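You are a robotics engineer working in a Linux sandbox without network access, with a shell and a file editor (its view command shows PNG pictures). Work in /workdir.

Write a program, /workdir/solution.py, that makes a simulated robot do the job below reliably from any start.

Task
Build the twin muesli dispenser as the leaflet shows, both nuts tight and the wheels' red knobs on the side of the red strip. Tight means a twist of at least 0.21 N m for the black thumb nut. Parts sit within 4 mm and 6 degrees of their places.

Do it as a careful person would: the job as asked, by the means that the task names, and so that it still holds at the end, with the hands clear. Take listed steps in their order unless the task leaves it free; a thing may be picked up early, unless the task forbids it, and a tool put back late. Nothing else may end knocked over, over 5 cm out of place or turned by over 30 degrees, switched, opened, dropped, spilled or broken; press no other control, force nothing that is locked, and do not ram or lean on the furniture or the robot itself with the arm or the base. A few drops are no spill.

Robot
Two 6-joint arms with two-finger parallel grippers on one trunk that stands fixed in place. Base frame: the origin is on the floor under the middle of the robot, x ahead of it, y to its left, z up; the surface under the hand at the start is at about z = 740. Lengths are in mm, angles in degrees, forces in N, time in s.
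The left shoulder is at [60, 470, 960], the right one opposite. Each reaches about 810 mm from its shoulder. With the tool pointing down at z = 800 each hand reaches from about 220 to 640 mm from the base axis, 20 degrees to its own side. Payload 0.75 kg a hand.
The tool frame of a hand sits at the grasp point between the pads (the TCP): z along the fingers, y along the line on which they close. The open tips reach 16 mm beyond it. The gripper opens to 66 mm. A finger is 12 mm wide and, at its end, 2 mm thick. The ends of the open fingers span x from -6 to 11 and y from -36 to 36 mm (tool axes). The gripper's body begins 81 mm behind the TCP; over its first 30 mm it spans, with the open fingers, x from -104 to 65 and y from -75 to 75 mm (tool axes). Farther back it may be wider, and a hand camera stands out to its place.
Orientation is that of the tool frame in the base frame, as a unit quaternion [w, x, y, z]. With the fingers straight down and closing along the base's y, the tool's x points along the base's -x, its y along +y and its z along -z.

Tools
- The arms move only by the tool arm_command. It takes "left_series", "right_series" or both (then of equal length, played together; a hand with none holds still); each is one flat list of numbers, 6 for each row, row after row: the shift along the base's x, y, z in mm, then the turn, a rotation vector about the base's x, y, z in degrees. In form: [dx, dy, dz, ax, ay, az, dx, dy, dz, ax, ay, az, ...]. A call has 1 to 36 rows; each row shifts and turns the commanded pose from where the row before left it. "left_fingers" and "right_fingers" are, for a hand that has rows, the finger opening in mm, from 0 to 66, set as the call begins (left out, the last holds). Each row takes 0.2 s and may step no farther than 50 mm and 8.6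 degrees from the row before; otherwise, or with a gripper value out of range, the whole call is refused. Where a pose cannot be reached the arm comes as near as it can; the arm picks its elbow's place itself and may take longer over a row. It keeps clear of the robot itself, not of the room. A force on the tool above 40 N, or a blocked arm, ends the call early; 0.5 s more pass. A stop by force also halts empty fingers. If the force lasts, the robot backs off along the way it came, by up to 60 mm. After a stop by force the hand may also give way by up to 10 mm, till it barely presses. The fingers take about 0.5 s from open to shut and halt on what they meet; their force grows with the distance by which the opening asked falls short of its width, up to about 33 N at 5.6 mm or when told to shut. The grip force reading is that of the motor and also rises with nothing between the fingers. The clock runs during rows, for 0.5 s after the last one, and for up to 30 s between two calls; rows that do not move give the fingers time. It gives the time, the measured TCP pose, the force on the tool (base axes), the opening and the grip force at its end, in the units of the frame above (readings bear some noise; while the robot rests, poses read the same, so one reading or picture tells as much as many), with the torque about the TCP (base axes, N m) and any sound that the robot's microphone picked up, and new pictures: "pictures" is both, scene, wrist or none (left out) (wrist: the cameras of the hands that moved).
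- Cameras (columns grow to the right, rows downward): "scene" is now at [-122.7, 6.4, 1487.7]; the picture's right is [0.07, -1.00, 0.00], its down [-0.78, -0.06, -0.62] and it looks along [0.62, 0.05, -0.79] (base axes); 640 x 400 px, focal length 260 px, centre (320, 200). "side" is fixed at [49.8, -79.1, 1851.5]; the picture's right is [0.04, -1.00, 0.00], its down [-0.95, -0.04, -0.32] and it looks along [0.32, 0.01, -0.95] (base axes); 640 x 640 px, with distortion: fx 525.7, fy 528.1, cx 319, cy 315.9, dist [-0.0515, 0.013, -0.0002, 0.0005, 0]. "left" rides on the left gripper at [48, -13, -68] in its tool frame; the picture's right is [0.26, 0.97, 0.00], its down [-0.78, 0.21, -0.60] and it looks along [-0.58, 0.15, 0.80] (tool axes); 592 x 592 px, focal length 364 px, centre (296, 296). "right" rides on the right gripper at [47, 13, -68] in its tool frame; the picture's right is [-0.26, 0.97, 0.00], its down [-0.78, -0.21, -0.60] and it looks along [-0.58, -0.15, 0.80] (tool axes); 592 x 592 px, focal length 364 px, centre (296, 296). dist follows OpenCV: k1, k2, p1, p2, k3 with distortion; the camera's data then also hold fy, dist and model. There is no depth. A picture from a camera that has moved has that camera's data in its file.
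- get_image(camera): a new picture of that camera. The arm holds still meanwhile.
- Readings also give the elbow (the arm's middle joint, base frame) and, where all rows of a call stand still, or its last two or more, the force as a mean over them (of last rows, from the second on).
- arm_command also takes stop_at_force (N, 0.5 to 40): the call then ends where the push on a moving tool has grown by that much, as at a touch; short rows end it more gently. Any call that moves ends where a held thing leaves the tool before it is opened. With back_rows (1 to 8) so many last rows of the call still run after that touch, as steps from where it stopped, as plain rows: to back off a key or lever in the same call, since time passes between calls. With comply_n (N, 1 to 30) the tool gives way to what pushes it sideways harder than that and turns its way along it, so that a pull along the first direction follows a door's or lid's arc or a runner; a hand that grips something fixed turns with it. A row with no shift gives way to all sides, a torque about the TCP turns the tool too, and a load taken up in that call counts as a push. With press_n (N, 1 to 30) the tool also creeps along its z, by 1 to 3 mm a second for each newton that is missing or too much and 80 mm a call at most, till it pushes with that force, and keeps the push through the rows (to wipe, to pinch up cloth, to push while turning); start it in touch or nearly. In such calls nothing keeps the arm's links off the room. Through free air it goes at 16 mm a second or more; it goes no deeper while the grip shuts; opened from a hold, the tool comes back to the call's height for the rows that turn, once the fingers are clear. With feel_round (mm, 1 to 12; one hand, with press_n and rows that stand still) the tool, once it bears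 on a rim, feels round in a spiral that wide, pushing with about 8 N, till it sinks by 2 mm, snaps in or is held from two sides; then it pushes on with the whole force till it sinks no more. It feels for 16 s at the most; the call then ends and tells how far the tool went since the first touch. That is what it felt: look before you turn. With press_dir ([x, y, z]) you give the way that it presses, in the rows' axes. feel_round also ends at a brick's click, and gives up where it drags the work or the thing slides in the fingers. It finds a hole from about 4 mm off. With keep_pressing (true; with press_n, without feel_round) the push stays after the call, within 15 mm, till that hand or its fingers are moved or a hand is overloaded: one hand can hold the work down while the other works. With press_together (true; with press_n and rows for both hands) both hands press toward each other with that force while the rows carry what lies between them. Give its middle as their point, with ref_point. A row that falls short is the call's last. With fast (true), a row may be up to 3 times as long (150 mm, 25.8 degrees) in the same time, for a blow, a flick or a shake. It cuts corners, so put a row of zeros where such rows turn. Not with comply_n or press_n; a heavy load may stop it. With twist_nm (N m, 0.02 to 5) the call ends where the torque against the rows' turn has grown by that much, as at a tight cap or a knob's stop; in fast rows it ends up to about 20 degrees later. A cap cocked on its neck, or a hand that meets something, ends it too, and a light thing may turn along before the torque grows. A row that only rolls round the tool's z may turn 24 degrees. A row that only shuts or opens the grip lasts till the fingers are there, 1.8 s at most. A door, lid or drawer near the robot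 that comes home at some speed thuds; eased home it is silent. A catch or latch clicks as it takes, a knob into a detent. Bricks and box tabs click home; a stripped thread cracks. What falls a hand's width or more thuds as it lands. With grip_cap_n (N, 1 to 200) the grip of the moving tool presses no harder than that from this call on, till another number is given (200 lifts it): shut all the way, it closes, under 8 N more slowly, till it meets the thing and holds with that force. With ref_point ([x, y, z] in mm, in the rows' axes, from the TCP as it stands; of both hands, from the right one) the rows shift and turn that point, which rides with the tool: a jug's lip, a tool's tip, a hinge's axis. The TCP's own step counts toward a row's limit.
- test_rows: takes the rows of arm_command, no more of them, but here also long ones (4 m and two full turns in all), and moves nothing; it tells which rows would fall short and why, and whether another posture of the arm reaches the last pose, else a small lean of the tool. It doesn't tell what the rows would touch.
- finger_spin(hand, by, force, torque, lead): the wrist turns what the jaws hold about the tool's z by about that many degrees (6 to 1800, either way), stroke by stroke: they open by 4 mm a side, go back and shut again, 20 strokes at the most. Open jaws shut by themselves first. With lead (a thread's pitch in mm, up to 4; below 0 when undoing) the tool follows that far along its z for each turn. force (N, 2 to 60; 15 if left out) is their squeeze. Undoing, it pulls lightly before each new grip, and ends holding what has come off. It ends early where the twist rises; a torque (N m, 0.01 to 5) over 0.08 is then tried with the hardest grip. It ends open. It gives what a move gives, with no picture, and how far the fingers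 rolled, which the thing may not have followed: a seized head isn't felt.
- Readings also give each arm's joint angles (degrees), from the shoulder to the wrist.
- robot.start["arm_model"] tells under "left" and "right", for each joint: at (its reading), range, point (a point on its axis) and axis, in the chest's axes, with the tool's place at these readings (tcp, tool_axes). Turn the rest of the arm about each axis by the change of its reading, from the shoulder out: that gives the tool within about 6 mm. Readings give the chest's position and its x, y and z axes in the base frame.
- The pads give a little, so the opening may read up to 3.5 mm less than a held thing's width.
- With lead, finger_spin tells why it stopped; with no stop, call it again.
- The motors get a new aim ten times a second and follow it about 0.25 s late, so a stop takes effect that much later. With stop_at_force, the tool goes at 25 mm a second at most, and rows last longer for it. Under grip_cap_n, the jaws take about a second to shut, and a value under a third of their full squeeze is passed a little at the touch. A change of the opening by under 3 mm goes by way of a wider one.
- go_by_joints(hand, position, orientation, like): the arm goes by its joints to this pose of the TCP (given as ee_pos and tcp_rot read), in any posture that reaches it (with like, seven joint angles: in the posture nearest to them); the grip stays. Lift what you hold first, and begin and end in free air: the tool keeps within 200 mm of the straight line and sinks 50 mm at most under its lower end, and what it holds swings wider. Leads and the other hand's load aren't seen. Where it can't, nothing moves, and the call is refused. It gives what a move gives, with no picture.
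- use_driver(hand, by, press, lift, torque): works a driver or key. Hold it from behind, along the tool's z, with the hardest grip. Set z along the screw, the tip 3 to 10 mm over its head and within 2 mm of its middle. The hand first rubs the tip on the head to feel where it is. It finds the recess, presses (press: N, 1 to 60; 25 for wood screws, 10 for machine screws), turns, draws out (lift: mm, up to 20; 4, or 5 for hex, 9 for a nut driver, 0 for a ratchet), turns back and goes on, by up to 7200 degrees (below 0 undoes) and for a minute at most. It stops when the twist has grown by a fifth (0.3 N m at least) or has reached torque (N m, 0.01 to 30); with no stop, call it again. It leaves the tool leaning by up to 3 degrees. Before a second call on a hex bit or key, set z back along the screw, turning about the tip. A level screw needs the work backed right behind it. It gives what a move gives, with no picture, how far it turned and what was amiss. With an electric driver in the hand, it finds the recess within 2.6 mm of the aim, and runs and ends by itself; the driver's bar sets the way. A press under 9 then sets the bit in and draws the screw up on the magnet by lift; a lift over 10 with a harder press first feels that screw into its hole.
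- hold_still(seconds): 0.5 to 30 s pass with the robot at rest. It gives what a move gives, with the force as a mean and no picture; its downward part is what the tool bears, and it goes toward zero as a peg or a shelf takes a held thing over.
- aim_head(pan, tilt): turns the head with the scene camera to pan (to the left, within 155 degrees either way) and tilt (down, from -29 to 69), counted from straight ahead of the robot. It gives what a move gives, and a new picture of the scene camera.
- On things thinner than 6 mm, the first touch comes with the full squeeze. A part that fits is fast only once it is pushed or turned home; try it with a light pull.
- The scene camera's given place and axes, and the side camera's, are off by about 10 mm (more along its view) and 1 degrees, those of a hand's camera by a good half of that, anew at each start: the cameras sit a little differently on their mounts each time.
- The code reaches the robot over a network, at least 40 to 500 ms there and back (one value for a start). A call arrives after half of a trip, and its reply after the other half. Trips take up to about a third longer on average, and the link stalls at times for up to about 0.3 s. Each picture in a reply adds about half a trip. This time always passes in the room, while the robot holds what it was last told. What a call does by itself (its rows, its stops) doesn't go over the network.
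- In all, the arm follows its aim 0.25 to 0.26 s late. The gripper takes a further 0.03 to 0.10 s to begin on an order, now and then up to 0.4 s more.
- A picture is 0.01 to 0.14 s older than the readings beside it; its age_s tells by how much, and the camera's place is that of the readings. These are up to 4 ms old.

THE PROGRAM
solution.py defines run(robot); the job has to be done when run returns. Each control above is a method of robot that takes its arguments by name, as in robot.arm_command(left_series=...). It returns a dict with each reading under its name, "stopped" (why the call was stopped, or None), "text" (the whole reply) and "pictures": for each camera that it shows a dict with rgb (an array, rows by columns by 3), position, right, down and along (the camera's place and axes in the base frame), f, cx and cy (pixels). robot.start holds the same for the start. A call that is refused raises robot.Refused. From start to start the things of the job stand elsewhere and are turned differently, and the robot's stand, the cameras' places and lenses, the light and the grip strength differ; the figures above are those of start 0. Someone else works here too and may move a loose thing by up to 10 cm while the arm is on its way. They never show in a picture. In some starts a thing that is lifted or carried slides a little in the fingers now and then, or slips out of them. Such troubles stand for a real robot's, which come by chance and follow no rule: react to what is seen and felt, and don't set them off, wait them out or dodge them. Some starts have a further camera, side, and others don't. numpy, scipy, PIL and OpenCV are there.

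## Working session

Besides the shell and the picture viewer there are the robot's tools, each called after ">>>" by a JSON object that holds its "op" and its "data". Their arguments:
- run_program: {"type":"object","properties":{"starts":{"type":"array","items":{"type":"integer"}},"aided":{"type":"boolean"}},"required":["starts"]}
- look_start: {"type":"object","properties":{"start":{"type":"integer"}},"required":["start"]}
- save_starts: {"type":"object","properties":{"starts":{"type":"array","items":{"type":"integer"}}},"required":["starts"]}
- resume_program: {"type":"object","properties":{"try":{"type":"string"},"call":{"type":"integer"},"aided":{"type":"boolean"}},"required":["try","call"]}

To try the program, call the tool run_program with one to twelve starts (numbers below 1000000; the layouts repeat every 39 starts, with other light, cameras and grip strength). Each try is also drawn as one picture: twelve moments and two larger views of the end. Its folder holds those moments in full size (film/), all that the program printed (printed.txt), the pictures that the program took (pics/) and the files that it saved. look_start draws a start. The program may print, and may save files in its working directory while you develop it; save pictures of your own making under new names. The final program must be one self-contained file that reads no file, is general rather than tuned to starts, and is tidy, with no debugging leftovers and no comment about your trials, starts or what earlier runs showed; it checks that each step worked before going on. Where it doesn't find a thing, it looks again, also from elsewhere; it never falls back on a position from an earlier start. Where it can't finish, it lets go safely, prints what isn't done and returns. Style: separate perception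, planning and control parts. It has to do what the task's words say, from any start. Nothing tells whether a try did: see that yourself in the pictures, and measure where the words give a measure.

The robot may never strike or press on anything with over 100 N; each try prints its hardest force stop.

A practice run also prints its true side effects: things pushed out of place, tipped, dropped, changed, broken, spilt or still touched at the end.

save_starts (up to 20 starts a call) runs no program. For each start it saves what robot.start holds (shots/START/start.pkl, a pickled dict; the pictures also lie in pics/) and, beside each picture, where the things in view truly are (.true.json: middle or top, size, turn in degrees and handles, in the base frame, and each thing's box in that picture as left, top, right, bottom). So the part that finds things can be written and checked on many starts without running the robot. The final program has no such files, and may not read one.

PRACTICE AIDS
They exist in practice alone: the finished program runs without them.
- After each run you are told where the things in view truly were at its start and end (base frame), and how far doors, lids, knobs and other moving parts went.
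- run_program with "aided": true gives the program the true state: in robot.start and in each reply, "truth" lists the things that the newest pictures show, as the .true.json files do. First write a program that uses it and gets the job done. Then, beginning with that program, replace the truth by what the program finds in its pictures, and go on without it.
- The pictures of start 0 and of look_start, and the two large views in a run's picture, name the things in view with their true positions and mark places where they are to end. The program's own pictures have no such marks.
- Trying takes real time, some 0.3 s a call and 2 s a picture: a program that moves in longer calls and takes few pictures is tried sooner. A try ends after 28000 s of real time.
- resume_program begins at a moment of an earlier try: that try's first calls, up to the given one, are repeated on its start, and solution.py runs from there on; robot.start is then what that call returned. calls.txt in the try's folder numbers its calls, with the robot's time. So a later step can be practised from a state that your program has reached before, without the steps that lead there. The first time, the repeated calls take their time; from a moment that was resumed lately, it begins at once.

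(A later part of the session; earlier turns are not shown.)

```bash
cd /workdir; cat src/60_arm.py; sed -n 1,80p src/30_edges.py
```

```text
# ---------------------------------------------------------------------------
# Control: driving the soft joints onto their aims
# ---------------------------------------------------------------------------

class Setback(Exception):
    """Something did not go as planned."""


class Servo:
    """Learns how far each joint rests from its command: by a sag, by friction and by a wander that fades."""

    SAG = np.array([0.0, 0.18, 0.15, 0.45, 0.14, 0.0])
    FRICTION = np.array([0.11, 0.12, 0.48, 0.10, 0.14, 0.10])
    LOADED_FRICTION = np.array([0.0, 0.11, 0.0, 0.0, 0.0, 0.0])
    WANDER = np.array([0.13, 0.17, 0.28, 0.17, 0.22, 0.22])

    def __init__(self, linkage):
        self.linkage = linkage
        self.learned = np.zeros((6, 3))
        self.covariance = np.array([np.diag([0.15, 0.05, wander]) ** 2 for wander in self.WANDER])

    def lag(self, joints, ways=0):
        loads = self.linkage.loads(joints)
        sag, friction, wander = self.learned.T
        friction = np.maximum(self.FRICTION + self.LOADED_FRICTION * np.abs(loads) + friction, 0.02)
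        return self.SAG * loads + sag + wander - ways * friction

    def commands(self, start, postures):
        """The joint commands that lead through the postures, and the way that each joint moves last."""
        self.age(np.linalg.norm(np.diff([start, *postures], axis=0), axis=1).sum())
        commands, ways, reached = [], np.zeros(6), start
        for joints in postures:
            moving = np.abs(joints - reached) > 0.04
            ways, reached = np.where(moving, np.sign(joints - reached), ways), np.where(moving, joints, reached)
            commands.append(joints - self.lag(joints, ways))
        return commands, ways

    def age(self, travel):
        """With each motion the wander is partly drawn anew, and the sag changes a little."""
        kept = 0.25 + 0.35 * math.exp(-travel / 15)
        self.learned[:, 2] *= kept
        self.covariance *= np.outer([1, 1, kept], [1, 1, kept])
        self.covariance[:, 2, 2] += (1 - kept ** 2) * self.WANDER ** 2
        self.loosen(0.005 + 0.007 * math.sqrt(travel))

    def loosen(self, sag):
        self.covariance[:, 0, 0] += sag ** 2

    def learn(self, errors, ways):
        for k in np.nonzero(ways)[0]:
            slopes = np.array([1.0, -ways[k], 1.0])
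            shared = self.covariance[k] @ slopes
            gain = shared / (slopes @ shared + 0.08 ** 2)
            self.learned[k] += gain * np.clip(errors[k], -0.8, 0.8)
            self.covariance[k] -= np.outer(gain, shared)


class Arm:
    """Moves one hand. Its aims are true poses, as the world's belief has them."""

    def __init__(self, robot, world, hand):
        self.robot, self.world, self.hand, self.linkage = robot, world, hand, hand.linkage
        self.servo = Servo(hand.linkage)
        self.reply = robot.start
        self.picture = self.grip = None
        self.assume_command()

    def call(self, control, **arguments):
        """Uses one of the robot's controls and takes in its readings."""
        try:
            self.reply = getattr(self.robot, control)(**arguments)
        except self.robot.Refused as refusal:
            raise Setback(f"the robot refused a call ({refusal})") from None
        self.world.read(self.reply)
        self.picture = (self.reply.get("pictures") or {}).get(self.hand.name)

    def assume_command(self):
        """After a motion of the robot's own, the command is only known to lie near the readings."""
        self.command = self.linkage.tool(self.hand.joints - self.servo.lag(self.hand.joints))
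        self.trusted_rows = 0

    def synchronise(self):
        """In free air, sets the command anew by an absolute move to where the hand is, if it may have drifted."""
        if self.trusted_rows <= 0:
            self.servo = Servo(self.linkage)
            self.assume_command()
            quaternion = np.roll(Rotation.from_matrix(self.command[:3, :3]).as_quat(), 1)
            like = np.insert(self.hand.joints * self.linkage.senses, 2, 0.0)
            self.call("go_by_joints", hand=self.hand.name, position=self.command[:3, 3].tolist(),
                      orientation=quaternion.tolist(), like=like.tolist())
            self.trusted_rows = 1200

    def play(self, poses, opening=None, picture=False, **options):
        """Commands one pose for each row. Gives the reason if the robot stopped early."""
        name, poses = self.hand.name, subdivided([self.command] + poses, 48.0, 8.4)
        if opening is not None:
            options[f"{name}_fingers"] = opening
        for first in range(0, len(poses), 36):
            path = [self.command] + poses[first:first + 36]
            rows = np.concatenate([step_between(a, b) for a, b in zip(path, path[1:])]).round(5)
            pictures = "wrist" if picture and first + 36 >= len(poses) else "none"
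            self.call("arm_command", **{f"{name}_series": rows.tolist()}, pictures=pictures, **options)
            self.command, self.trusted_rows = path[-1], self.trusted_rows - len(path)
            if self.reply["stopped"]:
                self.assume_command()
                return self.reply["stopped"]
        return None

    def paced(self, waypoints, pace):
        """Postures along the waypoints, so many mm a row at most, easing in and out."""
        path = [self.hand.joints]
        for joints in waypoints:
            path += list(np.linspace(path[-1], joints, math.ceil(np.abs(joints - path[-1]).max() / 3) + 2)[1:])
        tools = [self.linkage.tool(joints) for joints in path]
        steps = np.array([step_between(a, b) for a, b in zip(tools, tools[1:])])
        turning = np.maximum(np.linalg.norm(steps[:, 3:], axis=1), np.abs(np.diff(path, axis=0)).max(1))
        rows = np.maximum(np.linalg.norm(steps[:, :3], axis=1) / pace, turning / min(7.0, pace / 3))
        marks = np.r_[0, np.cumsum(rows + 1e-9)]
        for count in itertools.count(1):
            speeds = np.minimum(np.arange(1, count + 1), np.arange(count, 0, -1)) * max(0.34, 5 / pace)
            covered = np.cumsum(np.minimum(speeds, 1))
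            if covered[-1] >= marks[-1]:
                reached = covered / covered[-1] * marks[-1]
                return list(np.transpose([np.interp(reached, marks, column) for column in np.transpose(path)]))

    def follow(self, waypoints, pace, opening=None, picture=False, free=True):
        """Moves through postures. In free air it learns from where it ends, and leaves the joints at ease."""
        aim = waypoints[-1]
        commands, ways = self.servo.commands(self.hand.joints, self.paced(waypoints, pace))
        commands += commands[-1:] * 2 + [aim - self.servo.lag(aim)]
        stopped = self.play([self.linkage.tool(joints) for joints in commands], opening, picture)
        if stopped:
            raise Setback(f"the {self.hand.name} arm was stopped ({stopped})")
        if self.grip and not self.holds():
            raise Setback(f"the {self.hand.name} hand has lost its load")
        if free:
            if np.linalg.norm(step_between(self.hand.tool(aim), self.hand.placement())[:3]) > 18:
                self.assume_command()
                raise Setback(f"the {self.hand.name} arm fell short of its aim")
            self.servo.learn(self.hand.joints - aim, ways)

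    def postures(self, tools):
        """Postures along straight lines through some tool poses."""
        postures = [self.hand.joints_for(tool) for tool in subdivided([self.hand.placement()] + tools, 6.0, 6.0)]
        if min(map(self.linkage.room, postures)) < min(-7, self.linkage.room(self.hand.joints) - 1):
            raise Setback(f"the {self.hand.name} arm cannot reach its aim")
        return postures

    def line(self, tool, pace, picture=True, free=True):
        self.follow(self.postures([tool]), pace, None, picture, free)

    def arc(self, axis, angle):
        """Tool poses along a turn about a frame's z axis."""
        tool = inverse(axis) @ self.hand.placement()
        return [axis @ spun(2, part) @ tool for part in np.linspace(0, angle, math.ceil(abs(angle) / 8) + 1)[1:]]

    def screw(self, axis, tool, angle, **options):
        """Turns clockwise down a thread, from a tool pose in its frame. Tells whether the twist stopped it."""
        postures = [self.hand.joints_for(axis @ pose(-THREAD_PITCH * part / 360 * UP, about(2, -part)) @ tool)
                    for part in np.linspace(0, angle, math.ceil(angle / 7) + 1)[1:]]
        commands = self.servo.commands(self.hand.joints, postures)[0]
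        stopped = self.play([self.linkage.tool(joints) for joints in commands], **options)
        if stopped:
            self.command = self.linkage.tool(self.hand.joints)
        self.trusted_rows = 0
        return bool(stopped)

    def twist(self):
        """The torque against a clockwise turn, as the wrist's last motor feels it."""
        return -np.array(self.reply[f"{self.hand.name}_ft_torque"]) @ self.linkage.tool(self.hand.joints)[:3, 2]

    def set_fingers(self, opening, picture=False):
        self.play([self.command] * 4, opening, picture)

    def shut(self, grip):
        self.grip = grip
        self.set_fingers(0, picture=True)
        if not self.holds():
            raise Setback(f"the {self.hand.name} hand did not close on its part")

    def holds(self):
        return max(self.grip.width - 5.5, 0.8) < self.hand.opening < self.grip.width + 3

    def let_go(self):
        opening, self.grip = self.grip.opening, None
        self.set_fingers(opening)

    def look(self, *focus):
        """Measures things in the newest picture of this hand. Gives those seen."""
        if self.picture is None:
            self.play([self.command], picture=True)
        picture, self.picture = self.picture, None
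        return self.world.look(self.hand, picture, focus)


# ---------------------------------------------------------------------------
# Perception: fitting the models' edges to a picture
# ---------------------------------------------------------------------------

# For each material: its lightness, blueness and redness, then how much each of them varies.
LOOKS = np.array([
    [0.0, 0.45, -0.25, 0.30, 0.08, 0.06],
    [0.25, 0.0, 0.0, 0.45, 0.10, 0.04],
    [-0.9, 0.05, 0.0, 0.25, 0.12, 0.06],
    [-0.4, -1.1, 1.1, 0.30, 0.20, 0.20],
    [-0.1, -0.75, 0.35, 0.35, 0.15, 0.08],
    [0.1, 0.05, 0.0, 0.70, 0.25, 0.12],
    [0.0, 0.25, -0.12, 0.40, 0.25, 0.15],
    [0.0, 0.15, -0.08, 0.50, 0.40, 0.30],
])
CHANNEL_GAINS = np.array([1.0, 1.5, 1.0])


def colour_steps(steps, level):
    """Changes of lightness, blueness and redness from RGB changes about a mean colour."""
    relative = steps / (level + 12.0)
    r, g, b = relative[..., 0], relative[..., 1], relative[..., 2]
    return np.stack([steps.sum(-1) / (level.sum(-1) + 36.0), b - r, r - g], -1)


def stated_pose(picture):
    axes = np.array([picture["right"], picture["down"], picture["along"]], float).T
    return pose(picture["position"], Rotation.from_matrix(axes).as_matrix())


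class View:
    """A picture and its lens. Poses given to its methods are in the camera's frame."""

    def __init__(self, picture):
        self.rgb = cv2.GaussianBlur(picture["rgb"].astype(np.float32), (0, 0), 0.6)
        self.focal = float(picture["f"])
        self.centre = np.array([picture["cx"], picture["cy"]]) - 0.5
        self.size = np.array(self.rgb.shape[1::-1])
        self.hidden = np.zeros(self.rgb.shape[:2], np.uint8)
        self._responses = {}

    def project(self, points):
        return self.centre + self.focal * points[..., :2] / np.maximum(points[..., 2:], 1.0)

    def rays(self, pixels):
        return unit(np.c_[(pixels - self.centre) / self.focal, np.ones(len(pixels))])

    def shows(self, pixels, border=3):
        inside = np.all((pixels >= border) & (pixels <= self.size - 1 - border), -1)
        columns, rows = np.moveaxis(np.clip(np.rint(pixels), 0, self.size - 1).astype(int), -1, 0)
        return inside & (self.hidden[rows, columns] == 0)

    def colours(self, pixels):
        grid = pixels.astype(np.float32)
        return cv2.remap(self.rgb, grid[..., 0], grid[..., 1], cv2.INTER_LINEAR, borderMode=cv2.BORDER_REPLICATE)

    def hide(self, shape, placement, grow):
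        """Leaves out of the picture what a shape covers, and so many pixels around it."""
        mask = np.zeros_like(self.hidden)
        for solid in shape.solids:
            corners = carry(placement, solid)
            if corners[:, 2].mean() > 10:
                outline = cv2.convexHull(np.clip(self.project(corners) * 8, -1e5, 1e5).astype(np.int32))
                cv2.fillConvexPoly(mask, outline, 1, shift=3)
        self.hidden |= cv2.dilate(mask, disc(grow))

    def responses(self, slack):
        """For eight directions, how well an edge across that direction shows within the slack of each pixel."""
        if slack not in self._responses:
            level = cv2.blur(self.rgb, (7, 7))
            gx, gy = (colour_steps(cv2.Sobel(self.rgb, cv2.CV_32F, dx, 1 - dx) / 8, level) * CHANNEL_GAINS
                      for dx in (1, 0))
            xx, xy, yy = ((a * b).sum(-1).astype(np.float32) for a, b in ((gx, gx), (gx, gy), (gy, gy)))
            energy = xx + yy + 1e-9
            strength = energy / (energy + 0.035 ** 2) * (self.hidden == 0)
            maps = []
            for angle in np.arange(8) * np.pi / 8:
                c, s = math.cos(angle), math.sin(angle)
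                along = (c * c * xx + 2 * c * s * xy + s * s * yy) / energy
                sharp = (strength * along ** 6).astype(np.float32)
```

```bash
cd /workdir; sed -n 36,62p runs/017_start11/log.txt | cut -c1-215; echo ...; sed -n 436,530p runs/017_start11/log.txt | cut -c1-215
```

```text
[40 231s]  look r bas 0.86/145/1 lid 0.80/24/0  off[ 1.3  1.2  2.7  0.2 -0.3 -0. ] inhand[ 0.9  0.2 -2.1  0.1  2.7 -1.2] F[2. 3. 1.] op 52.2  1.4s
[40 231s]   PRESS cup to -1.9 circles -> h 2.7 [2.7]
[41 235s]  look r WIDE(0.33) *cup 0.57/130/1 bas 0.89/135/1 lid 0.76/30/0  off[-4.2 -1.3  6.5 -1.   3.5 -0.6] inhand[ 2.2  0.8 -3.4 -0.1  6.  -0.5] F[11. 12. -3.] op 52.2  0.9s
[42 238s]  look r bas 0.84/179/5 lid 0.77/51/5  off[ 0.8 -0.2 12.5 -0.  -0.2 -0.1] inhand[ 2.2  0.8 -3.4 -0.1  6.  -0.5] F[ 2.  0. -2.] op 52.2  1.2s
[44 249s]  look r bas 0.83/168/1 lid 0.78/37/1  off[ 4.4  2.4  6.7  0.4 -0.5 -0.1] inhand[ 2.2  0.8 -3.4 -0.1  6.  -0.5] F[-2. -1.  0.] op 52.5  1.3s
[44 249s]   PRESS cup to -1.9 circles -> h 6.7 [6.7]
[45 253s]  look r bas 0.85/180/1 lid 0.75/42/1  off[ 0.2  0.5 11.8 -0.   0.2  0. ] inhand[ 2.2  0.8 -3.4 -0.1  6.  -0.5] F[ 3.  3. -2.] op 52.5  1.3s
[47 264s]  look r bas 0.85/158/2 lid 0.78/34/0  off[ 0.7  1.4  4.3  0.1 -0.4  0.1] inhand[ 2.2  0.8 -3.4 -0.1  6.  -0.5] F[0. 1. 1.] op 52.4  1.5s
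[47 264s]   PRESS cup to -1.9 circles -> h 4.3 [4.3]
[48 267s]  look r bas 0.86/186/7 lid 0.83/55/0  off[-0.   0.5 14.   0.1 -0.   0.2] inhand[ 2.2  0.8 -3.4 -0.1  6.  -0.5] F[-2. -3. -2.] op 52.4  1.4s
[50 279s]  look r bas 0.85/155/1 lid 0.78/31/0  off[ 1.1  1.8  2.7  0.2 -0.3  0.1] inhand[ 2.2  0.8 -3.5 -0.1  6.  -0.5] F[4. 6. 2.] op 51.8  1.3s
[50 279s]   PRESS cup to -1.9 circles -> h 2.7 [2.7]
[51 282s]  look r bas 0.85/171/3 lid 0.68/41/1  off[ 1.2 -0.1 10.4  0.  -0.1  0. ] inhand[ 2.2  0.8 -3.5 -0.   6.  -0.5] F[ 9.  9. -2.] op 51.8  1.2s
[52 285s]  look r bas 0.86/174/1 lid 0.75/42/0  off[ 0.6  0.2 11.4  0.  -0.  -0.1] inhand[ 2.2  0.8 -3.5 -0.   6.  -0.5] F[-3. -2. -2.] op 51.8  1.2s
[54 296s]  look r bas 0.83/156/10 lid 0.62/31/7  off[ 1.6  1.8  3.   0.3 -0.4 -0.1] inhand[ 2.2  0.8 -3.4 -0.   6.  -0.5] F[2. 4. 4.] op 51.8  1.4s
[54 296s]   PRESS cup to -1.9 circles -> h 3.0 [3.]
[54 296s] PRINT Setback: the cup does not go in.
[54 296s] STATE clear_hands
[56 304s]  look r WIDE(0.49) *cup 0.61/136/1 bas 0.90/87/7  off[-1.4  0.3 18.6 -1.5  3.7 -1.1] inhand[ 1.1  0.4 -2.7  1.1  9.7  0.5] F[ 0.  1. -1.] op 51.8  1.2s
[57 308s]  look r WIDE(0.58) *cup 0.62/137/1 bas 0.86/75/0  off[ 0.4 -1.1  5.1 -0.8 -0.2 -0.5] inhand[ 1.  -0.1 -2.6  2.1  9.8  0.5] F[ 1.  3. -2.] op 51.8  1.1s
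[58 312s]  look r *cup 0.61/137/1 bas 0.73/104/1  off[ 0.3 -0.8  1.4 -0.2 -0.3  0.5] inhand[ 1.  -0.2 -2.4  2.   9.9  0.4] F[-0. -2.  2.] op 51.8  0.3s
[58 312s]   PRESS cup to -1.5  -> h 1.4 
[59 314s]  look r *cup 0.60/137/0 bas 0.73/97/0  off[ 1.3  1.8  1.5  0.3 -0.5  0.5] inhand[ 1.  -0.2 -2.4  2.   9.9  0.4] F[2. 1. 2.] op 51.8  0.3s
[59 314s]   PRESS cup to -3.0  -> h 1.5 
[60 317s]  look r *cup 0.61/137/0 bas 0.78/81/1  off[ 2.6  2.7  1.7  0.4 -0.7  0.4] inhand[ 1.  -0.2 -2.4  2.   9.8  0.4] F[1. 3. 2.] op 51.8  0.3s
[60 317s]   PRESS cup to -4.5  -> h 1.7 
[62 322s]  look r bas 0.86/423/1 cup 0.74/192/1 pil 0.92/20/6  togo[ 31.4  14.  -42.4  -3.8  10.3 -19.9] F[-0.  1. -1.] op 66.0  0.9s
...
[418 1654s]   PRESS chamber to 5.3  -> h 8.3 [8.4 8.2]
[419 1658s]  look l *cha 0.75/236/1 bas 0.67/157/8 yok 0.96/18/0 nut 0.55/62/4  off[ 0.8 -0.8  1.3 -0.3 -0.2  0.1] inhand[-2.2  0.1  2.7  0.1  2.6 -0.1] F[ 5. -6.  1.] op 54.5 unsure ['hopper'] 1.0s
[419 1658s]   PRESS chamber to -2.5  -> h 1.3 [1.5 1.2]
[421 1664s]  look l bas 0.81/124/4 yok 0.82/77/2 cha 0.86/243/1  F[ 7. -5.  2.] op 65.9 unsure ['hopper'] 1.3s
[421 1664s] PLACED chamber  [ 0.7 -0.6  0.3  0.2 -0.3 -0.1]
[421 1664s] STATE install the wheel at -50 mm along the base
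[423 1679s]  look r whe 0.74/122/8 bas 0.74/44/3 lid 0.91/129/1 pil 0.94/42/0 nut 0.82/60/2  F[ 0. -1. -0.] op 46.1 unsure ['hopper'] 0.8s
[423 1679s] PICK wheel right [ 340.9 -196.2  758.4] lean 0 tilt 25 drop 15 q [ 55.1  25.  107.8 -31.6  49.5  68.8]
[424 1683s]  look r whe 0.67/110/3 bas 0.80/31/1 lid 0.91/134/2 pil 0.96/43/0 nut 0.75/46/1  togo[ 10.7  -4.  -25.3   0.1   0.   -0.2] F[-2. -0.  0.] op 46.1 unsure ['hopper'] 0.8s
[425 1686s]  look r whe 0.62/107/6 lid 0.91/136/1 bas 0.80/34/0 pil 0.96/49/0 yok 0.86/17/0  togo[-0.9 -1.2  0.3 -0.1  0.  -0.3] F[ 1. -0. -2.] op 46.1 unsure ['hopper'] 0.6s
[426 1689s]  look r whe 0.61/107/4 lid 0.92/138/1 bas 0.78/31/0 pil 0.96/43/0 yok 0.89/16/0  togo[-0.3  0.5 -0.   0.   0.   0.2] F[ 2.  3. -2.] op 46.1 unsure ['hopper'] 0.8s
[428 1694s]  look r *whe 0.73/85/4 lid 0.92/138/0  inhand[ 0.5 -0.2 -0.  -2.4  0.3  1.9] F[ 0.  1. -2.] op 28.3 unsure ['hopper'] 0.5s
[429 1702s]  look r *whe 0.64/84/1 WIDE(0.41) cha 0.78/65/2  off[ 4.1 -0.3 64.5 -0.6  1.  -0.2] inhand[ 0.5 -0.2 -0.  -2.3  0.2  1.9] F[ 6.  4. -3.] op 28.3 unsure ['hopper'] 2.0s
[430 1708s]  look r *whe 0.64/84/0 WIDE(0.39) cha 0.80/73/1  off[-1.9 -0.2 68.6  0.4 -0.7 -0. ] inhand[ 0.5 -0.2 -0.  -2.3  0.1  1.9] F[-7. -4. -1.] op 28.3 unsure ['hopper'] 1.3s
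[431 1711s] PRINT Setback: the right arm fell short of its aim.
[431 1711s] STATE clear_hands
[433 1720s]  look r WIDE(0.56) *whe 0.73/86/0  off[-0.6  0.9 16.2 -1.3 -0.9  1.2] inhand[ 0.6 -0.2 -0.2 -1.8 -1.9  1.1] F[ 1.  0. -1.] op 28.3 unsure ['hopper'] 0.7s
[434 1723s]  look r *whe 0.72/87/0  off[-0.4  0.9  6.   0.1 -0.  -0. ] inhand[ 0.6 -0.2 -0.2 -1.8 -1.9  1.1] F[ 2.  2. -2.] op 28.3 unsure ['hopper'] 0.4s
[435 1725s]  look r *whe 0.71/87/0  off[0.1 0.2 0.1 0.1 0.  0.4] inhand[ 0.6 -0.2 -0.2 -1.8 -1.8  1.1] F[2. 2. 3.] op 28.3 unsure ['hopper'] 0.2s
[435 1725s]   PRESS wheel to -1.5  -> h 0.1 
[437 1730s]  look r whe 0.77/117/1  togo[  6.3 -22.1 -52.2   3.5  -3.    0.1] F[ 0.  0. -2.] op 46.0 unsure ['hopper'] 0.5s
[437 1730s] PLACED wheel table [ 0.5 -0.1  0.1  2.9 -0.8  0.1]
[439 1738s] GLIMPSE ['wheel [ 401. -277.  759.] 0', 'hopper [ 656. -325.  794.] 0']
[439 1738s]   TRUE [('paddle wheel', [389.0, 324.0, 758.0], 70.0, 0), ('clear hopper', [541.0, 510.0, 794.0], -6.0, 0), ('paddle wheel', [403.0, -276.0, 758.0], 60.0, 0), ('clear hopper', [656.0, -324.0, 794.0], -15
[440 1744s]  look l bas 0.73/324/3 yok 0.77/217/1 cha 0.85/310/0 hop 0.90/305/4  F[ 5. -5.  1.] op 65.9 unsure ['wheel'] 2.1s
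[442 1756s]  look r bas 0.80/381/9 yok 0.78/210/5 cha 0.91/336/0 hop 0.92/190/1 lid 0.92/116/0  F[6. 6. 2.] op 65.9 unsure ['wheel'] 1.0s
[443 1760s]  look r bas 0.66/300/4 yok 0.84/154/1 cha 0.87/280/0 lid 0.80/128/1 hop 0.76/106/1 whe 0.86/164/0  F[-0.  1. -1.] op 65.9  1.8s
[443 1760s] PREPARE None 3s
[443 1760s] STATE install the wheel at -50 mm along the base
[444 1772s]  look r hop 1.03/160/7 whe 0.73/116/3  F[-1. -1. -1.] op 45.9  0.6s
[444 1772s] PICK wheel right [ 400.8 -275.9  758.7] lean 0 tilt 20 drop 15 q [ 35.2  20.1 114.6 -26.6  40.9  88.1]
[445 1775s]  look r hop 1.03/166/3 whe 0.68/114/1  togo[  8.   -4.6 -26.6   0.1   0.    0.3] F[-1. -0.  0.] op 45.9  0.5s
[446 1778s]  look r hop 0.88/181/2 whe 0.59/108/1  togo[-0.1 -0.6  0.2 -0.2 -0.1  0.2] F[ 0.  0. -1.] op 45.9  1.1s
[448 1784s]  look r *whe 0.69/82/4  inhand[ 0.6 -0.2  0.2 -2.4  1.5 -0.2] F[ 2.  1. -2.] op 28.5  0.6s
[449 1792s]  look r *whe 0.63/82/3 cha 0.83/78/8  off[-1.5  0.1 72.1 -0.1  0.4  0.2] inhand[ 0.6 -0.1  0.1 -2.3  1.8  0. ] F[-3. -2. -1.] op 28.5  0.6s
[450 1795s]  look r *whe 0.67/81/1 cha 0.88/70/1  off[ 0.3 -0.8 58.8 -0.2  0.4 -0.3] inhand[ 0.6 -0.1 -0.  -2.3  2.   0.1] F[ 3.  2. -2.] op 28.5  0.6s
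[451 1798s]  look r *whe 0.68/81/1 cha 0.65/67/10  off[ 1.3 -1.1 57.1  0.4 -0.4 -0. ] inhand[ 0.7 -0.1 -0.1 -2.3  2.   0.2] F[-10.  -5.  -0.] op 28.5  0.6s
[451 1798s]   PRESS wheel to 48.2  -> h 57.1 [57.3 56.9]
[452 1801s]  look r *whe 0.65/81/0 cha 0.81/72/2  off[ 1.1  0.6 65.   0.1 -0.3 -0.1] inhand[ 0.7 -0.1 -0.1 -2.4  2.1  0.2] F[-3. -2. -2.] op 28.5  0.6s
[453 1804s]  look r *whe 0.69/81/0 cha 0.87/70/1  off[ 0.2 -0.2 58.8 -0.2  0.2 -0. ] inhand[ 0.7 -0.1 -0.1 -2.4  2.2  0.3] F[-5. -3. -2.] op 28.5  0.6s
[455 1817s]  look r *whe 0.69/80/1 cha 0.90/71/1  off[ 0.  -0.2 49.7  0.2 -0.1  0.1] inhand[ 0.8 -0.1 -0.2 -2.4  2.2  0.4] F[-1.  1. -2.] op 28.5  0.5s
[455 1817s]   PRESS wheel to 48.2 circles -> h 49.7 [49.8 49.7]
[456 1820s]  look r WIDE(0.61) *whe 0.64/82/0 cha 0.55/63/4  off[ 3.6 -0.4 31.8  0.4  0.8  0.7] inhand[ 0.4 -0.2  0.6 -1.5  4.3  0.5] F[4. 0. 8.] op 28.4  1.6s
[456 1820s]   PRESS wheel to 15.0  -> h 31.8 [31.5 32.2]
[457 1824s]  look r *whe 0.72/71/3 cha 0.89/70/3  off[ 0.7 -0.9 47.   0.1  0.1  0.1] inhand[ 0.5 -0.2  0.5 -1.5  4.7  0.5] F[ 9.  6. -1.] op 28.4  0.6s
[458 1828s]  look r *whe 0.69/72/0 cha 0.68/58/3  off[ 1.1 -1.  32.8 -0.  -0.1  0.2] inhand[ 0.5 -0.2  0.5 -1.5  4.8  0.5] F[-1. -1.  1.] op 28.4  0.5s
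[458 1828s]   PRESS wheel to 33.2  -> h 32.8 [32.8 32.8]
[459 1831s]  look r *whe 0.63/79/13 cha 0.87/58/5  off[ 3.3 -0.3 32.1  1.1 -1.4 -0.1] inhand[ 0.6 -0.2  0.5 -1.3  4.7  0.7] F[ 4.  0. 10.] op 28.4  0.6s
[459 1831s]   PRESS wheel to 13.6  -> h 32.1 [32.7 31.4]
[460 1834s]  look r *whe 0.65/77/4 cha 0.87/68/2  off[ 0.8  1.  51.9  0.4 -0.2 -0.2] inhand[ 0.8 -0.2  0.5 -1.2  4.7  0.8] F[5. 2. 0.] op 28.5  0.6s
[461 1837s]  look r *whe 0.69/77/1 cha 0.88/69/4  off[-0.1  0.7 47.8  0.3 -0.3  0.1] inhand[ 0.9 -0.2  0.5 -1.2  4.7  0.9] F[ 2.  2. -0.] op 28.5  0.5s
[462 1840s]  look r *whe 0.66/78/0 cha 0.71/62/0  off[ 0.  -1.1 35.  -0.1  0.1 -0. ] inhand[ 0.9 -0.2  0.4 -1.1  4.6  0.9] F[ 2.  0. -1.] op 28.5  0.6s
[462 1840s]   PRESS wheel to 33.7  -> h 35.0 [34.9 35. ]
[463 1844s]  look r WIDE(0.50) *whe 0.73/60/2 cha 0.76/39/3  off[ 2.7 -5.  34.5 -0.3  4.2  3.9] inhand[ 2.8 -0.2 -2.   0.4 11.4  0.3] F[2. 1. 7.] op 28.4  0.9s
[463 1844s]   PRESS wheel to 12.2  -> h 34.5 [32.6 36.4]
[463 1844s] PRINT Setback: the wheel does not go home.
[463 1844s] STATE clear_hands
[465 1855s]  look r WIDE(0.53) *whe 0.70/64/2  off[ 2.7 -0.5 15.3 -1.1  1.9 -1. ] inhand[ 1.8 -0.2 -0.6  2.8 10.1  0.2] F[ 1.  2. -2.] op 28.0  1.0s
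[466 1858s]  look r *whe 0.75/64/0  off[ 0.8  0.8  4.9 -0.  -0.1 -0.2] inhand[ 1.7 -0.2 -0.5  2.7 10.1  0.3] F[ 2.  1. -1.] op 28.0  0.4s
[467 1861s]  look r *whe 0.71/63/6  off[ 0.1 -0.1  0.2 -0.  -0.3 -0.2] inhand[ 1.7 -0.2 -0.5  2.7 10.   0.5] F[2. 1. 4.] op 28.0  0.4s
[467 1861s]   PRESS wheel to -1.5  -> h 0.2 
[469 1866s]  look r whe 0.77/116/3  togo[  4.  -26.5 -47.6  10.7   3.1  -1.2] F[ 3.  3. -1.] op 46.1  0.5s
[469 1866s] PLACED wheel table [ 0.1 -0.6  0.6  0.9  0.3 -0. ]
[471 1875s] GLIMPSE ['wheel [ 401. -279.  759.] 0']
[471 1875s]   TRUE [('paddle wheel', [389.0, 324.0, 758.0], 70.0, 0), ('paddle wheel', [403.0, -277.0, 758.0], 0.0, 0)]
[472 1880s]  look l bas 0.72/323/3 yok 0.78/217/1 cha 0.87/309/0 hop 0.88/306/1  F[ 7. -6.  1.] op 65.9 unsure ['wheel'] 1.0s
[474 1891s]  look r bas 0.79/382/9 yok 0.77/211/4 cha 0.90/335/7 hop 0.90/202/1 lid 0.92/120/1  F[-5. -5. -3.] op 66.2 unsure ['wheel'] 0.8s
[475 1896s]  look r bas 0.73/274/4 yok 0.80/134/1 cha 0.86/128/1 lid 0.83/145/2 hop 0.70/65/0 whe 0.88/176/1  F[-1. -1. -1.] op 66.2  1.7s
[475 1896s] PREPARE None 4s
[475 1896s] STATE install the wheel at -50 mm along the base
[476 1909s]  look r whe 0.75/118/6  F[-3. -2. -0.] op 45.9  0.5s
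[476 1909s] PICK wheel right [ 400.3 -277.   758.7] lean 0 tilt 20 drop 15 q [ 34.4  27.2 102.2 -15.9  64.  136. ]
[477 1913s]  look r whe 0.66/113/3  togo[ -0.2  -9.6 -25.5  -0.2  -0.1  -0.1] F[-1. -1. -0.] op 45.9  0.4s
[478 1916s]  look r whe 0.60/106/2  togo[-0.2  0.4  0.4 -0.1 -0.   0. ] F[-0. -0. -1.] op 45.9  1.0s
[480 1922s]  look r *whe 0.63/81/4  inhand[ 1.1 -0.1 -0.3 -2.2  1.7  0.1] F[ 2.  1. -1.] op 27.8  0.6s
[481 1930s]  look r *whe 0.66/82/4 cha 0.86/81/2  off[-1.7  0.4 73.7 -0.2 -0.1  0.1] inhand[ 1.2 -0.1 -0.3 -2.   1.6  0.3] F[ 5.  3. -1.] op 27.8  0.6s
[482 1933s]  look r *whe 0.65/81/1 cha 0.80/71/5  off[ 0.6 -0.7 65.   0.2 -0.3 -0.2] inhand[ 1.2 -0.1 -0.3 -1.9  1.5  0.3] F[4. 2. 0.] op 27.8  0.6s
[483 1935s]  look r *whe 0.66/82/1 cha 0.88/71/1  off[ 0.5  0.4 56.5 -0.3  0.2  0.1] inhand[ 1.2 -0.1 -0.2 -1.9  1.4  0.3] F[ 8.  5. -1.] op 27.8  0.6s
[484 1939s]  look r *whe 0.70/81/1 cha 0.91/75/0  off[-0.9 -0.4 42.1 -0.3  0.3 -0.2] inhand[ 1.2 -0.1 -0.2 -1.8  1.3  0.3] F[ 0.  0. -2.] op 27.8  0.6s
[484 1939s]   PRESS wheel to 48.2  -> h 42.1 [42.  42.3]
[485 1942s]  look r *whe 0.87/35/1 cha 0.76/106/11  off[ 0.2 -1.1 10.7 -0.3  0.4  0.3] inhand[ 1.2 -0.1 -0.2 -1.8  1.2  0.3] F[ 6.  4. -2.] op 27.8  0.7s
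[485 1942s]   PRESS wheel to 15.0  -> h 10.7 [10.6 10.9]
[487 1948s]  look r cha 0.80/149/4 yok 0.97/21/16 nut 0.70/25/7  F[ 2.  0. -2.] op 46.1  1.1s
[488 1954s]  look r bas 0.76/268/8 yok 0.82/188/5 cha 0.90/304/9 lid 0.88/165/2  F[4. 5. 1.] op 66.0  0.9s
[488 1954s] PRINT Setback: the wheel is not where it was put.
[488 1954s] STATE clear_hands
[490 1965s]  look l bas 0.71/284/4 yok 0.84/226/5 cha 0.86/286/1 whe 0.83/62/2 lid 0.74/83/1 hop 0.81/62/0  F[ 9. -9.  4.] op 65.9  1.0s
[490 1965s] PLACED wheel  [ 0.2  0.  -0.5 21.4  1.1 -0.6]
[491 1969s]  look l bas 0.76/307/1 yok 0.81/205/1 cha 0.82/334/1 hop 0.85/129/0  F[-2.  2. -1.] op 65.9  0.9s
[493 1980s]  look r bas 0.78/390/6 yok 0.81/209/3 cha 0.92/306/6 hop 0.92/224/2 lid 0.91/111/0  F[1. 1. 0.] op 66.0  0.7s
[493 1980s] PREPARE None 1s
[493 1980s] STATE install the wheel at +50 mm along the base
[495 1992s]  look l whe 0.79/132/3 bas 0.77/41/2  F[-0. -1. -0.] op 46.0  0.5s
[495 1992s] PICK wheel left [382.9 324.7 758.6] lean 0 tilt 0 drop 0 q [-24.6  21.4 108.7   1.3  48.2  -7.8]
[496 1995s]  look l whe 0.73/122/1 bas 0.72/38/0  togo[  0.7  -1.1 -28.3  -0.2  -0.1  -0.3] F[-3.  1. -1.] op 46.0  0.5s
```

```bash
cd /workdir; cat src/65_skills.py
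```

```text
# ---------------------------------------------------------------------------
# Control: gripping, inserting and tightening, guided by the hand's camera
# ---------------------------------------------------------------------------

TIGHT = 0.335


def close_in(arm, thing, grip, distances=(HOVER / 2, 0, 0, 0), tolerance=1.3):
    """Brings the open fingers round a thing."""
    misses = 0
    for distance in distances:
        arm.line(backed(thing.placement() @ grip.tool, distance), 8)
        misses = 0 if thing in arm.look(thing) else misses + 1
        if not thing.sure or misses > 1:
            raise Setback(f"the {thing.kind.name} is no longer where it was")
        if distance == 0 and pad_error(arm.hand, thing, grip) < tolerance:
            break


def pad_error(hand, thing, grip):
    return np.linalg.norm(carry(thing.placement() @ grip.tool, PAD) - carry(hand.placement(), PAD))


def pick(arm, thing, grip):
    close_in(arm, thing, grip)
    arm.shut(grip)
    thing.support = 0.0
    thing.attach(arm.hand)
    astray = carry(thing.local @ grip.tool, PAD)[1]
    thing.local = shifted(thing.local, (0, -astray, 0)) @ grip.swing
    thing.loosen((0.7, 0.7 + abs(astray) / 2, 0.7, 1.5, 2.0, 1.5), pose(PAD))
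    arm.servo.loosen(0.1)
    arm.line(lifted(arm.hand.placement(), LIFT), 8)
    if thing not in arm.look():
        raise Setback(f"the {thing.kind.name} is not seen in the hand")


class Insertion:
    """Lowers a hand's load to its goal."""

    def __init__(self, arm, goal, turn):
        self.arm, self.goal, self.turn = arm, goal, goal.turns[turn]
        self.thing, self.drop = arm.world.load(arm.hand), arm.grip.drop if goal.step else 0.0
        self.bottom = self.drop or -2.5

    def target(self):
        return self.goal.placement() @ self.turn

    def aim(self, height):
        """The tool's pose at which the load is so high over its goal."""
        return lifted(self.target(), height) @ inverse(self.thing.local)

    def height(self):
        return self.thing.placement()[2, 3] - self.target()[2, 3]

    def gaps(self):
        """The ways from their places to the load's guiding points."""
        return carry(self.thing.placement(), self.goal.step.guides) - carry(self.target(), self.goal.step.guides)

    def look(self):
        self.arm.look(self.goal.support, self.arm.world.base)

    def hover(self, gate):
        for gap in 7.0, 5.0, 5.0, 4.5:
            self.arm.line(self.aim(gate + gap), 5, free=gate >= self.goal.entry())
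            self.look()
            misfit = np.linalg.norm(self.gaps()[:, :2], axis=1).max()
            if misfit < 0.7 + 0.3 * self.goal.step.play and self.height() < gate + 9:
                break

    def press(self, height, pace, by_way_of=()):
        self.arm.follow(self.arm.postures([*by_way_of, self.aim(height)]), pace, picture=True, free=False)
        self.arm.world.jostle(1.0 if by_way_of else 0.3)
        self.look()

    def enter(self, gate):
        """Passes a height at which the load may catch. If it does, lifts it and comes down again in circles."""
        centre = np.zeros(3)
        for attempt in range(8):
            radius = min(0.8 * attempt, 2.4)
            self.hover(gate)
            circles = [shifted(self.aim(gate + 1 - 4 * share), centre + radius * about(2, 1200 * share)[0])
                       for share in np.linspace(0, 1, 25 if attempt else 0)]
            self.press(max(gate - 7, self.bottom), max(radius, 1) if attempt else 2.5, circles)
            if self.gaps()[:, 2].max() < max(gate - 3, gate / 2, self.drop + 2.5):
                return
            centre = np.clip(-0.4 * self.gaps().mean(0), -1.5, 1.5) * (1, 1, 0)
        raise Setback(f"the {self.thing.kind.name} does not go in")

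    def insert(self):
        for gate in self.goal.step.gates:
            self.enter(gate)
        for attempt in itertools.count():
            highest = self.gaps()[:, 2].max()
            if self.height() <= self.drop + 1.8 + 0.4 * attempt:
                return
            if attempt > 4:
                raise Setback(f"the {self.thing.kind.name} does not go home")
            if attempt % 2 and highest > self.drop + 3:
                self.enter(min([gate for gate in self.goal.step.gates if gate > highest - 1] + [highest + 8]))
            else:
                self.press(self.bottom - 0.7 * attempt, 6)

    def set_down(self):
        self.arm.line(self.aim(5), 6)
        self.look()
        for depth in 1.5, 3.0, 4.5:
            self.press(-depth, 3)
            if self.height() < 1.0:
                break

    def run(self):
        """Sets the load in or down, lets go and backs off."""
        arm, thing, step = self.arm, self.thing, self.goal.step
        if step:
            self.insert()
        else:
            self.set_down()
        arm.let_go()
        thing.attach(arm.world.base if step else None)
        thing.local[2, 3] -= self.drop
        if thing.kind is WHEEL:
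            thing.loosen((0.7, 1.0, 1.0, 1, 12, 1), thing.local)
        else:
            thing.relabel(inverse(self.turn))
            thing.loosen((0.7, 0.7, 1.0, 1, 1, 1))
        arm.servo.loosen(0.1)
        arm.line(backed(arm.hand.placement(), HOVER), 10)
        return thing in arm.look(thing)


class Tightening:
    """Runs a nut down its rod, stroke by stroke, till it is tight."""

    def __init__(self, arm, nut, stroke):
        self.arm, self.nut, self.stroke = arm, nut, stroke
        self.twists, self.resisted = [0.0] * 12, False

    def height(self):
        return self.nut.local[2, 3] - NUT_SEAT

    def yaw(self):
        return heading(self.arm.hand.seen_from(self.nut)[0][:, 1])

    def tight(self):
        latest = np.sort(self.twists[-12:])
        return latest[-3:].mean() > TIGHT or latest.mean() > 0.8 * TIGHT

    def look(self):
        self.arm.world.jostle(0.4)
        if self.height() < 1.5:
            self.arm.world.all(YOKE)[0].loosen((0.15, 0.15, 0.15, 0.15, 0.05, 0.05))
        self.arm.look(self.nut)

    def turn(self, hold, room):
        """Turns the nut briskly while it is far from its seat, else by a few degrees. Gives how far it went."""
        free, before = 360 * (self.height() - 0.45) / THREAD_PITCH, self.yaw()
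        start = self.nut.placement(), spun(2, before - heading(hold[:, 1])) @ hold
        if free > 20 and not self.resisted:
            self.resisted = self.arm.screw(*start, min(free, room, 250), picture=True, twist_nm=TIGHT)
        else:
            self.arm.screw(*start, 4 if self.twists[-1] > 0.15 else 10)
        self.twists.append(self.arm.twist())
        turned = (before - self.yaw() + 30) % 360 - 30
        self.nut.local[2, 3] = max(self.nut.local[2, 3] - THREAD_PITCH * turned / 360, NUT_SEAT)
        self.nut.loosen((0.02, 0.02, 0.02 + turned / 1500, 0.02, 0.02, 0))
        if self.arm.picture is not None:
            self.look()
        return turned

    def make_stroke(self):
        self.arm.shut(self.stroke.grip)
        self.look()
        hold, turned = self.arm.hand.seen_from(self.nut)[0], 0.0
        for _ in range(40):
            turned += self.turn(hold, self.stroke.angle - turned)
            if self.tight() or turned > self.stroke.angle - 8 or not self.arm.holds():
                break
        self.arm.let_go()
        return turned

    def run(self):
        arm, nut, grip = self.arm, self.nut, self.stroke.grip
        close_in(arm, nut, grip)
        for _ in range(math.ceil(360 * (self.height() / THREAD_PITCH + 1.5) / (self.stroke.angle - 8))):
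            turned = self.make_stroke()
            if self.tight():
                break
            path = arm.arc(nut.placement(), turned)[:-1] + [nut.placement() @ grip.tool]
            arm.follow(arm.postures(path), 21, picture=True)
            self.look()
            if pad_error(arm.hand, nut, grip) > 2.2:
                close_in(arm, nut, grip, (0, 0, 0), 2.2)
        if not self.tight() or self.height() > 1.5:
            raise Setback("the nut does not get tight")
```

```bash
cd /workdir; sed -n '428,434p;449,464p' runs/017_start11/calls.txt | cut -c1-260; sed -n 1,140p dev/hooks.py | cut -c1-220 | head -120
```

```text
428 1694.4 s arm_command
429 1701.9 s arm_command
430 1707.7 s arm_command
431 1711.4 s arm_command
432 1714.1 s go_by_joints
433 1719.6 s arm_command
434 1722.6 s arm_command
449 1791.6 s arm_command
450 1794.7 s arm_command
451 1798.3 s arm_command
452 1801.1 s arm_command
453 1804.0 s arm_command
454 1813.2 s arm_command
455 1816.6 s arm_command
456 1820.2 s arm_command
457 1824.4 s arm_command
458 1828.0 s arm_command
459 1831.1 s arm_command
460 1834.3 s arm_command
461 1837.1 s arm_command
462 1840.5 s arm_command
463 1843.9 s arm_command
464 1847.4 s arm_command


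# ===== development hooks =====
import pickle, time, traceback, builtins, os, re, io, zlib, base64
np.set_printoptions(linewidth=200, suppress=True, precision=1)
_F = None; _TRUTH = {}
_S = dict(t=0, n=0, truth=[], k=0)
def log(*a):
    builtins.print('[%d %.0fs]' % (_S['n'], _S['t']), *a, file=_F, flush=True)
def print(*a):
    log('PRINT', *a); builtins.print('[%d]' % _S['n'], *a)
_NAMES = {'dispenser base': BASE, 'wooden yoke': YOKE, 'portion cup': CUP, 'black pillar': PILLAR, 'wheel chamber': CHAMBER, 'paddle wheel': WHEEL, 'clear hopper': HOPPER, 'hopper lid': LID, 'black thumb nut': NUT}
class Proxy:
    def __init__(s, robot): s._r = robot; s.start = robot.start; s.Refused = robot.Refused
    def __getattr__(s, name):
        f = getattr(s._r, name)
        def g(**kw):
            _S['n'] += 1
            if _S['t'] > _S['limit']: raise Overtime()
            try: r = f(**kw)
            except Exception as e:
                log('REFUSED', name, e); raise
            _S['t'] = r.get('time', _S['t']); _S['r'] = r
            if r.get('pictures') and 'truth' in r: _S['truth'] = r['truth']; _TRUTH[_S['n']] = r['truth']
            extra = [l for l in r['text'].split('\n') if not re.match(r'(left_|right_|time:|chest|head pan|truth|(left|right) joints allow)', l) and l.strip()]
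            if extra or r.get('stopped'): log('TEXT', name, ' / '.join(extra)[:400], '| stopped:', r.get('stopped'))
            if any('heard' in l for l in extra): builtins.print('[%d]' % _S['n'], [l for l in extra if 'heard' in l])
            return r
        return g
def _ids():
    ids = {('kind', k.name): k for k in KINDS}; ids.update({('shape', k.name): k.shape for k in KINDS})
    ids.update({('step', i): s for i, s in enumerate(STEPS)})
    ids.update({('class', n): c for n, c in globals().items() if isinstance(c, type) and c.__module__ == Kind.__module__})
    return ids
def _dump(job):
    ids = {id(v): k for k, v in _ids().items()}; ids[id(job.robot)] = ('robot',)
    for a in job.arms.values(): ids[id(a.reply)] = ('reply',)
    for a in job.arms.values():
        if a.picture is not None: ids[id(a.picture)] = ('none',)
    class P(pickle.Pickler):
        def persistent_id(s, o): return ids.get(id(o))
    b = io.BytesIO(); P(b).dump(job); open('state%03d.bin' % _S['n'], 'wb').write(zlib.compress(b.getvalue()))
def _load(data, robot):
    ids = _ids(); ids.update({('robot',): robot, ('reply',): robot and robot.start, ('none',): None})
    class U(pickle.Unpickler):
        def persistent_load(s, k): return ids[k]
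    return U(io.BytesIO(zlib.decompress(data))).load()
def _overlay(W, hand, picture, things, name):
    view = W.view(picture, hand.camera); im = picture['rgb'][..., ::-1].copy()
    for t in things:
        T = t.seen_from(hand.camera)[0]; o = Outline(view, t.shape, T, W.around(t, hand.camera))
        if len(o) < 3: continue
        o.search(T, 3); w = o.misfit(T, 1.2)[1] / o.weights
        for p, k in zip(view.project(carry(T, o.points)), w): cv2.circle(im, tuple(np.rint(p * 4).astype(int)), 3, (0, 255, 0) if k > .3 else (0, 0, 255), -1, cv2.LINE_AA, 2)
    cv2.imwrite(name, im, [cv2.IMWRITE_JPEG_QUALITY, 85])
_correct = Belief.correct
def correct(self, node, camera, s):
    if isinstance(node, Thing) and s.edges: _S.setdefault('c', []).append('%s%s %.2f/%d/%.0f' % ('*' if node.held() else '', node.kind.name[:3], s.support, s.edges, s.surprise))
    return _correct(self, node, camera, s)
Belief.correct = correct
_wider = World.sight_wider
def sight_wider(self, view, camera, thing, sighting, *a):
    r = _wider(self, view, camera, thing, sighting, *a)
    if r is not sighting: _S.setdefault('c', []).append('WIDE(%.2f)' % (sighting.support if sighting else 0))
    return r
World.sight_wider = sight_wider
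_ml = World.measure_landmark
def measure_landmark(self, view, camera, thing, *a):
    m = thing.misses; r = _ml(self, view, camera, thing, *a)
    if thing.misses > m: _S.setdefault('c', []).append('MISS:%s%d' % (thing.kind.name[:3], thing.misses))
    return r
World.measure_landmark = measure_landmark
_look = World.look
def look(self, hand, picture, *a, **kw):
    _S['c'] = []; t0 = time.process_time(); seen = _look(self, hand, picture, *a, **kw); load = self.load(hand); txt = ''
    if load:
        g = _S.get('goal')
        if g is not None and np.linalg.norm((g() - load.placement())[:2, 3]) < 15: txt += ' off%s' % step_between(g(), load.placement())
        if _S.get('grip') is not None: txt += ' inhand%s' % step_between(pose(PAD), load.local @ _S['grip'].tool @ pose(PAD))
    elif _S.get('thing') is not None and _S.get('grip') is not None:
        th = _S['thing']
        if th.parent is None or th.kind is NUT: txt += ' togo%s' % step_between(hand.placement() @ pose(PAD), th.placement() @ _S['grip'].tool @ pose(PAD))
        if th.kind is NUT and th.parent is self.base: txt += ' h %.2f base %s' % (th.local[2, 3] - NUT_SEAT, np.r_[self.base.local[:2, 3], heading(self.base.local[:, 0])])
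    log(' look', hand.name[0], ' '.join(_S['c']), txt, 'F%s' % np.array(_S['r'][hand.name + '_wrist_force']).round(), 'op', hand.opening, 'unsure %s' % [t.kind.name for t in self.unsure()] if self.unsure() else '', '%.1f
    _overlay(self, hand, picture, set(seen) | ({load} if load else set()) | {t for t in (a[0] if a else ()) if t is not None and t.located}, 'o%03d.jpg' % _S['n'])
    return seen
World.look = look
_glimpse = World.glimpse
def glimpse(self, picture):
    un = self.unsure(); _glimpse(self, picture)
    log('GLIMPSE', ['%s %s %.0f' % (t.kind.name, t.centre().round(), lean(t.local)) if t.located else t.kind.name + ' NONE' for t in un])
    if len(un) < 6: log('  TRUE', [(t['name'], t['centre'], t['yaw'], t['tilt']) for t in _S['truth'] if _NAMES.get(t['name']) in [u.kind for u in un]])
World.glimpse = glimpse
_pick = pick
def pick(arm, thing, grip):
    _S.update(thing=thing, grip=grip, goal=None); T = grip.tool
    log('PICK', thing.kind.name, arm.hand.name, thing.centre(), 'lean %.0f' % lean(thing.placement()), 'tilt %.0f' % (180 - lean(thing.placement() @ T)), 'drop', grip.drop, 'q', arm.hand.joints)
    return _pick(arm, thing, grip)
_init = Insertion.__init__
def init(self, arm, goal, turn):
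    _init(self, arm, goal, turn); _S.update(goal=self.target)
Insertion.__init__ = init
_press = Insertion.press
def press(self, height, pace, by_way_of=()):
    _press(self, height, pace, by_way_of); log('  PRESS', self.thing.kind.name, 'to %.1f %s -> h %.1f' % (height, 'circles' if by_way_of else '', self.height()), self.gaps()[:, 2] if self.goal.step else '')
Insertion.press = press
_confirm = Job.confirm
def confirm(self, thing, goal):
    log('PLACED', thing.kind.name, 'table' if goal.step is None else '', step_between(goal.placement(), thing.placement())); _S.update(thing=None, goal=None)
    return _confirm(self, thing, goal)
Job.confirm = confirm
_tighten = Tightening.run
def tighten(self):
    arm, nut, stroke = self.arm, self.nut, self.stroke
    _S.update(thing=nut, grip=stroke.grip, goal=None); log('TIGHTEN', arm.hand.name, 'tilt %.0f' % (180 - lean(stroke.grip.tool)), 'angle', stroke.angle, 'q', arm.hand.joints)
    _tighten(self); _S.update(thing=None); builtins.print('[%d] twists' % _S['n'], ' '.join('%.2f' % t for t in self.twists[-4:]))
Tightening.run = tighten
_screw = Arm.screw
def screw(self, axis, tool, angle, **kw):
    q = self.hand.joints
```

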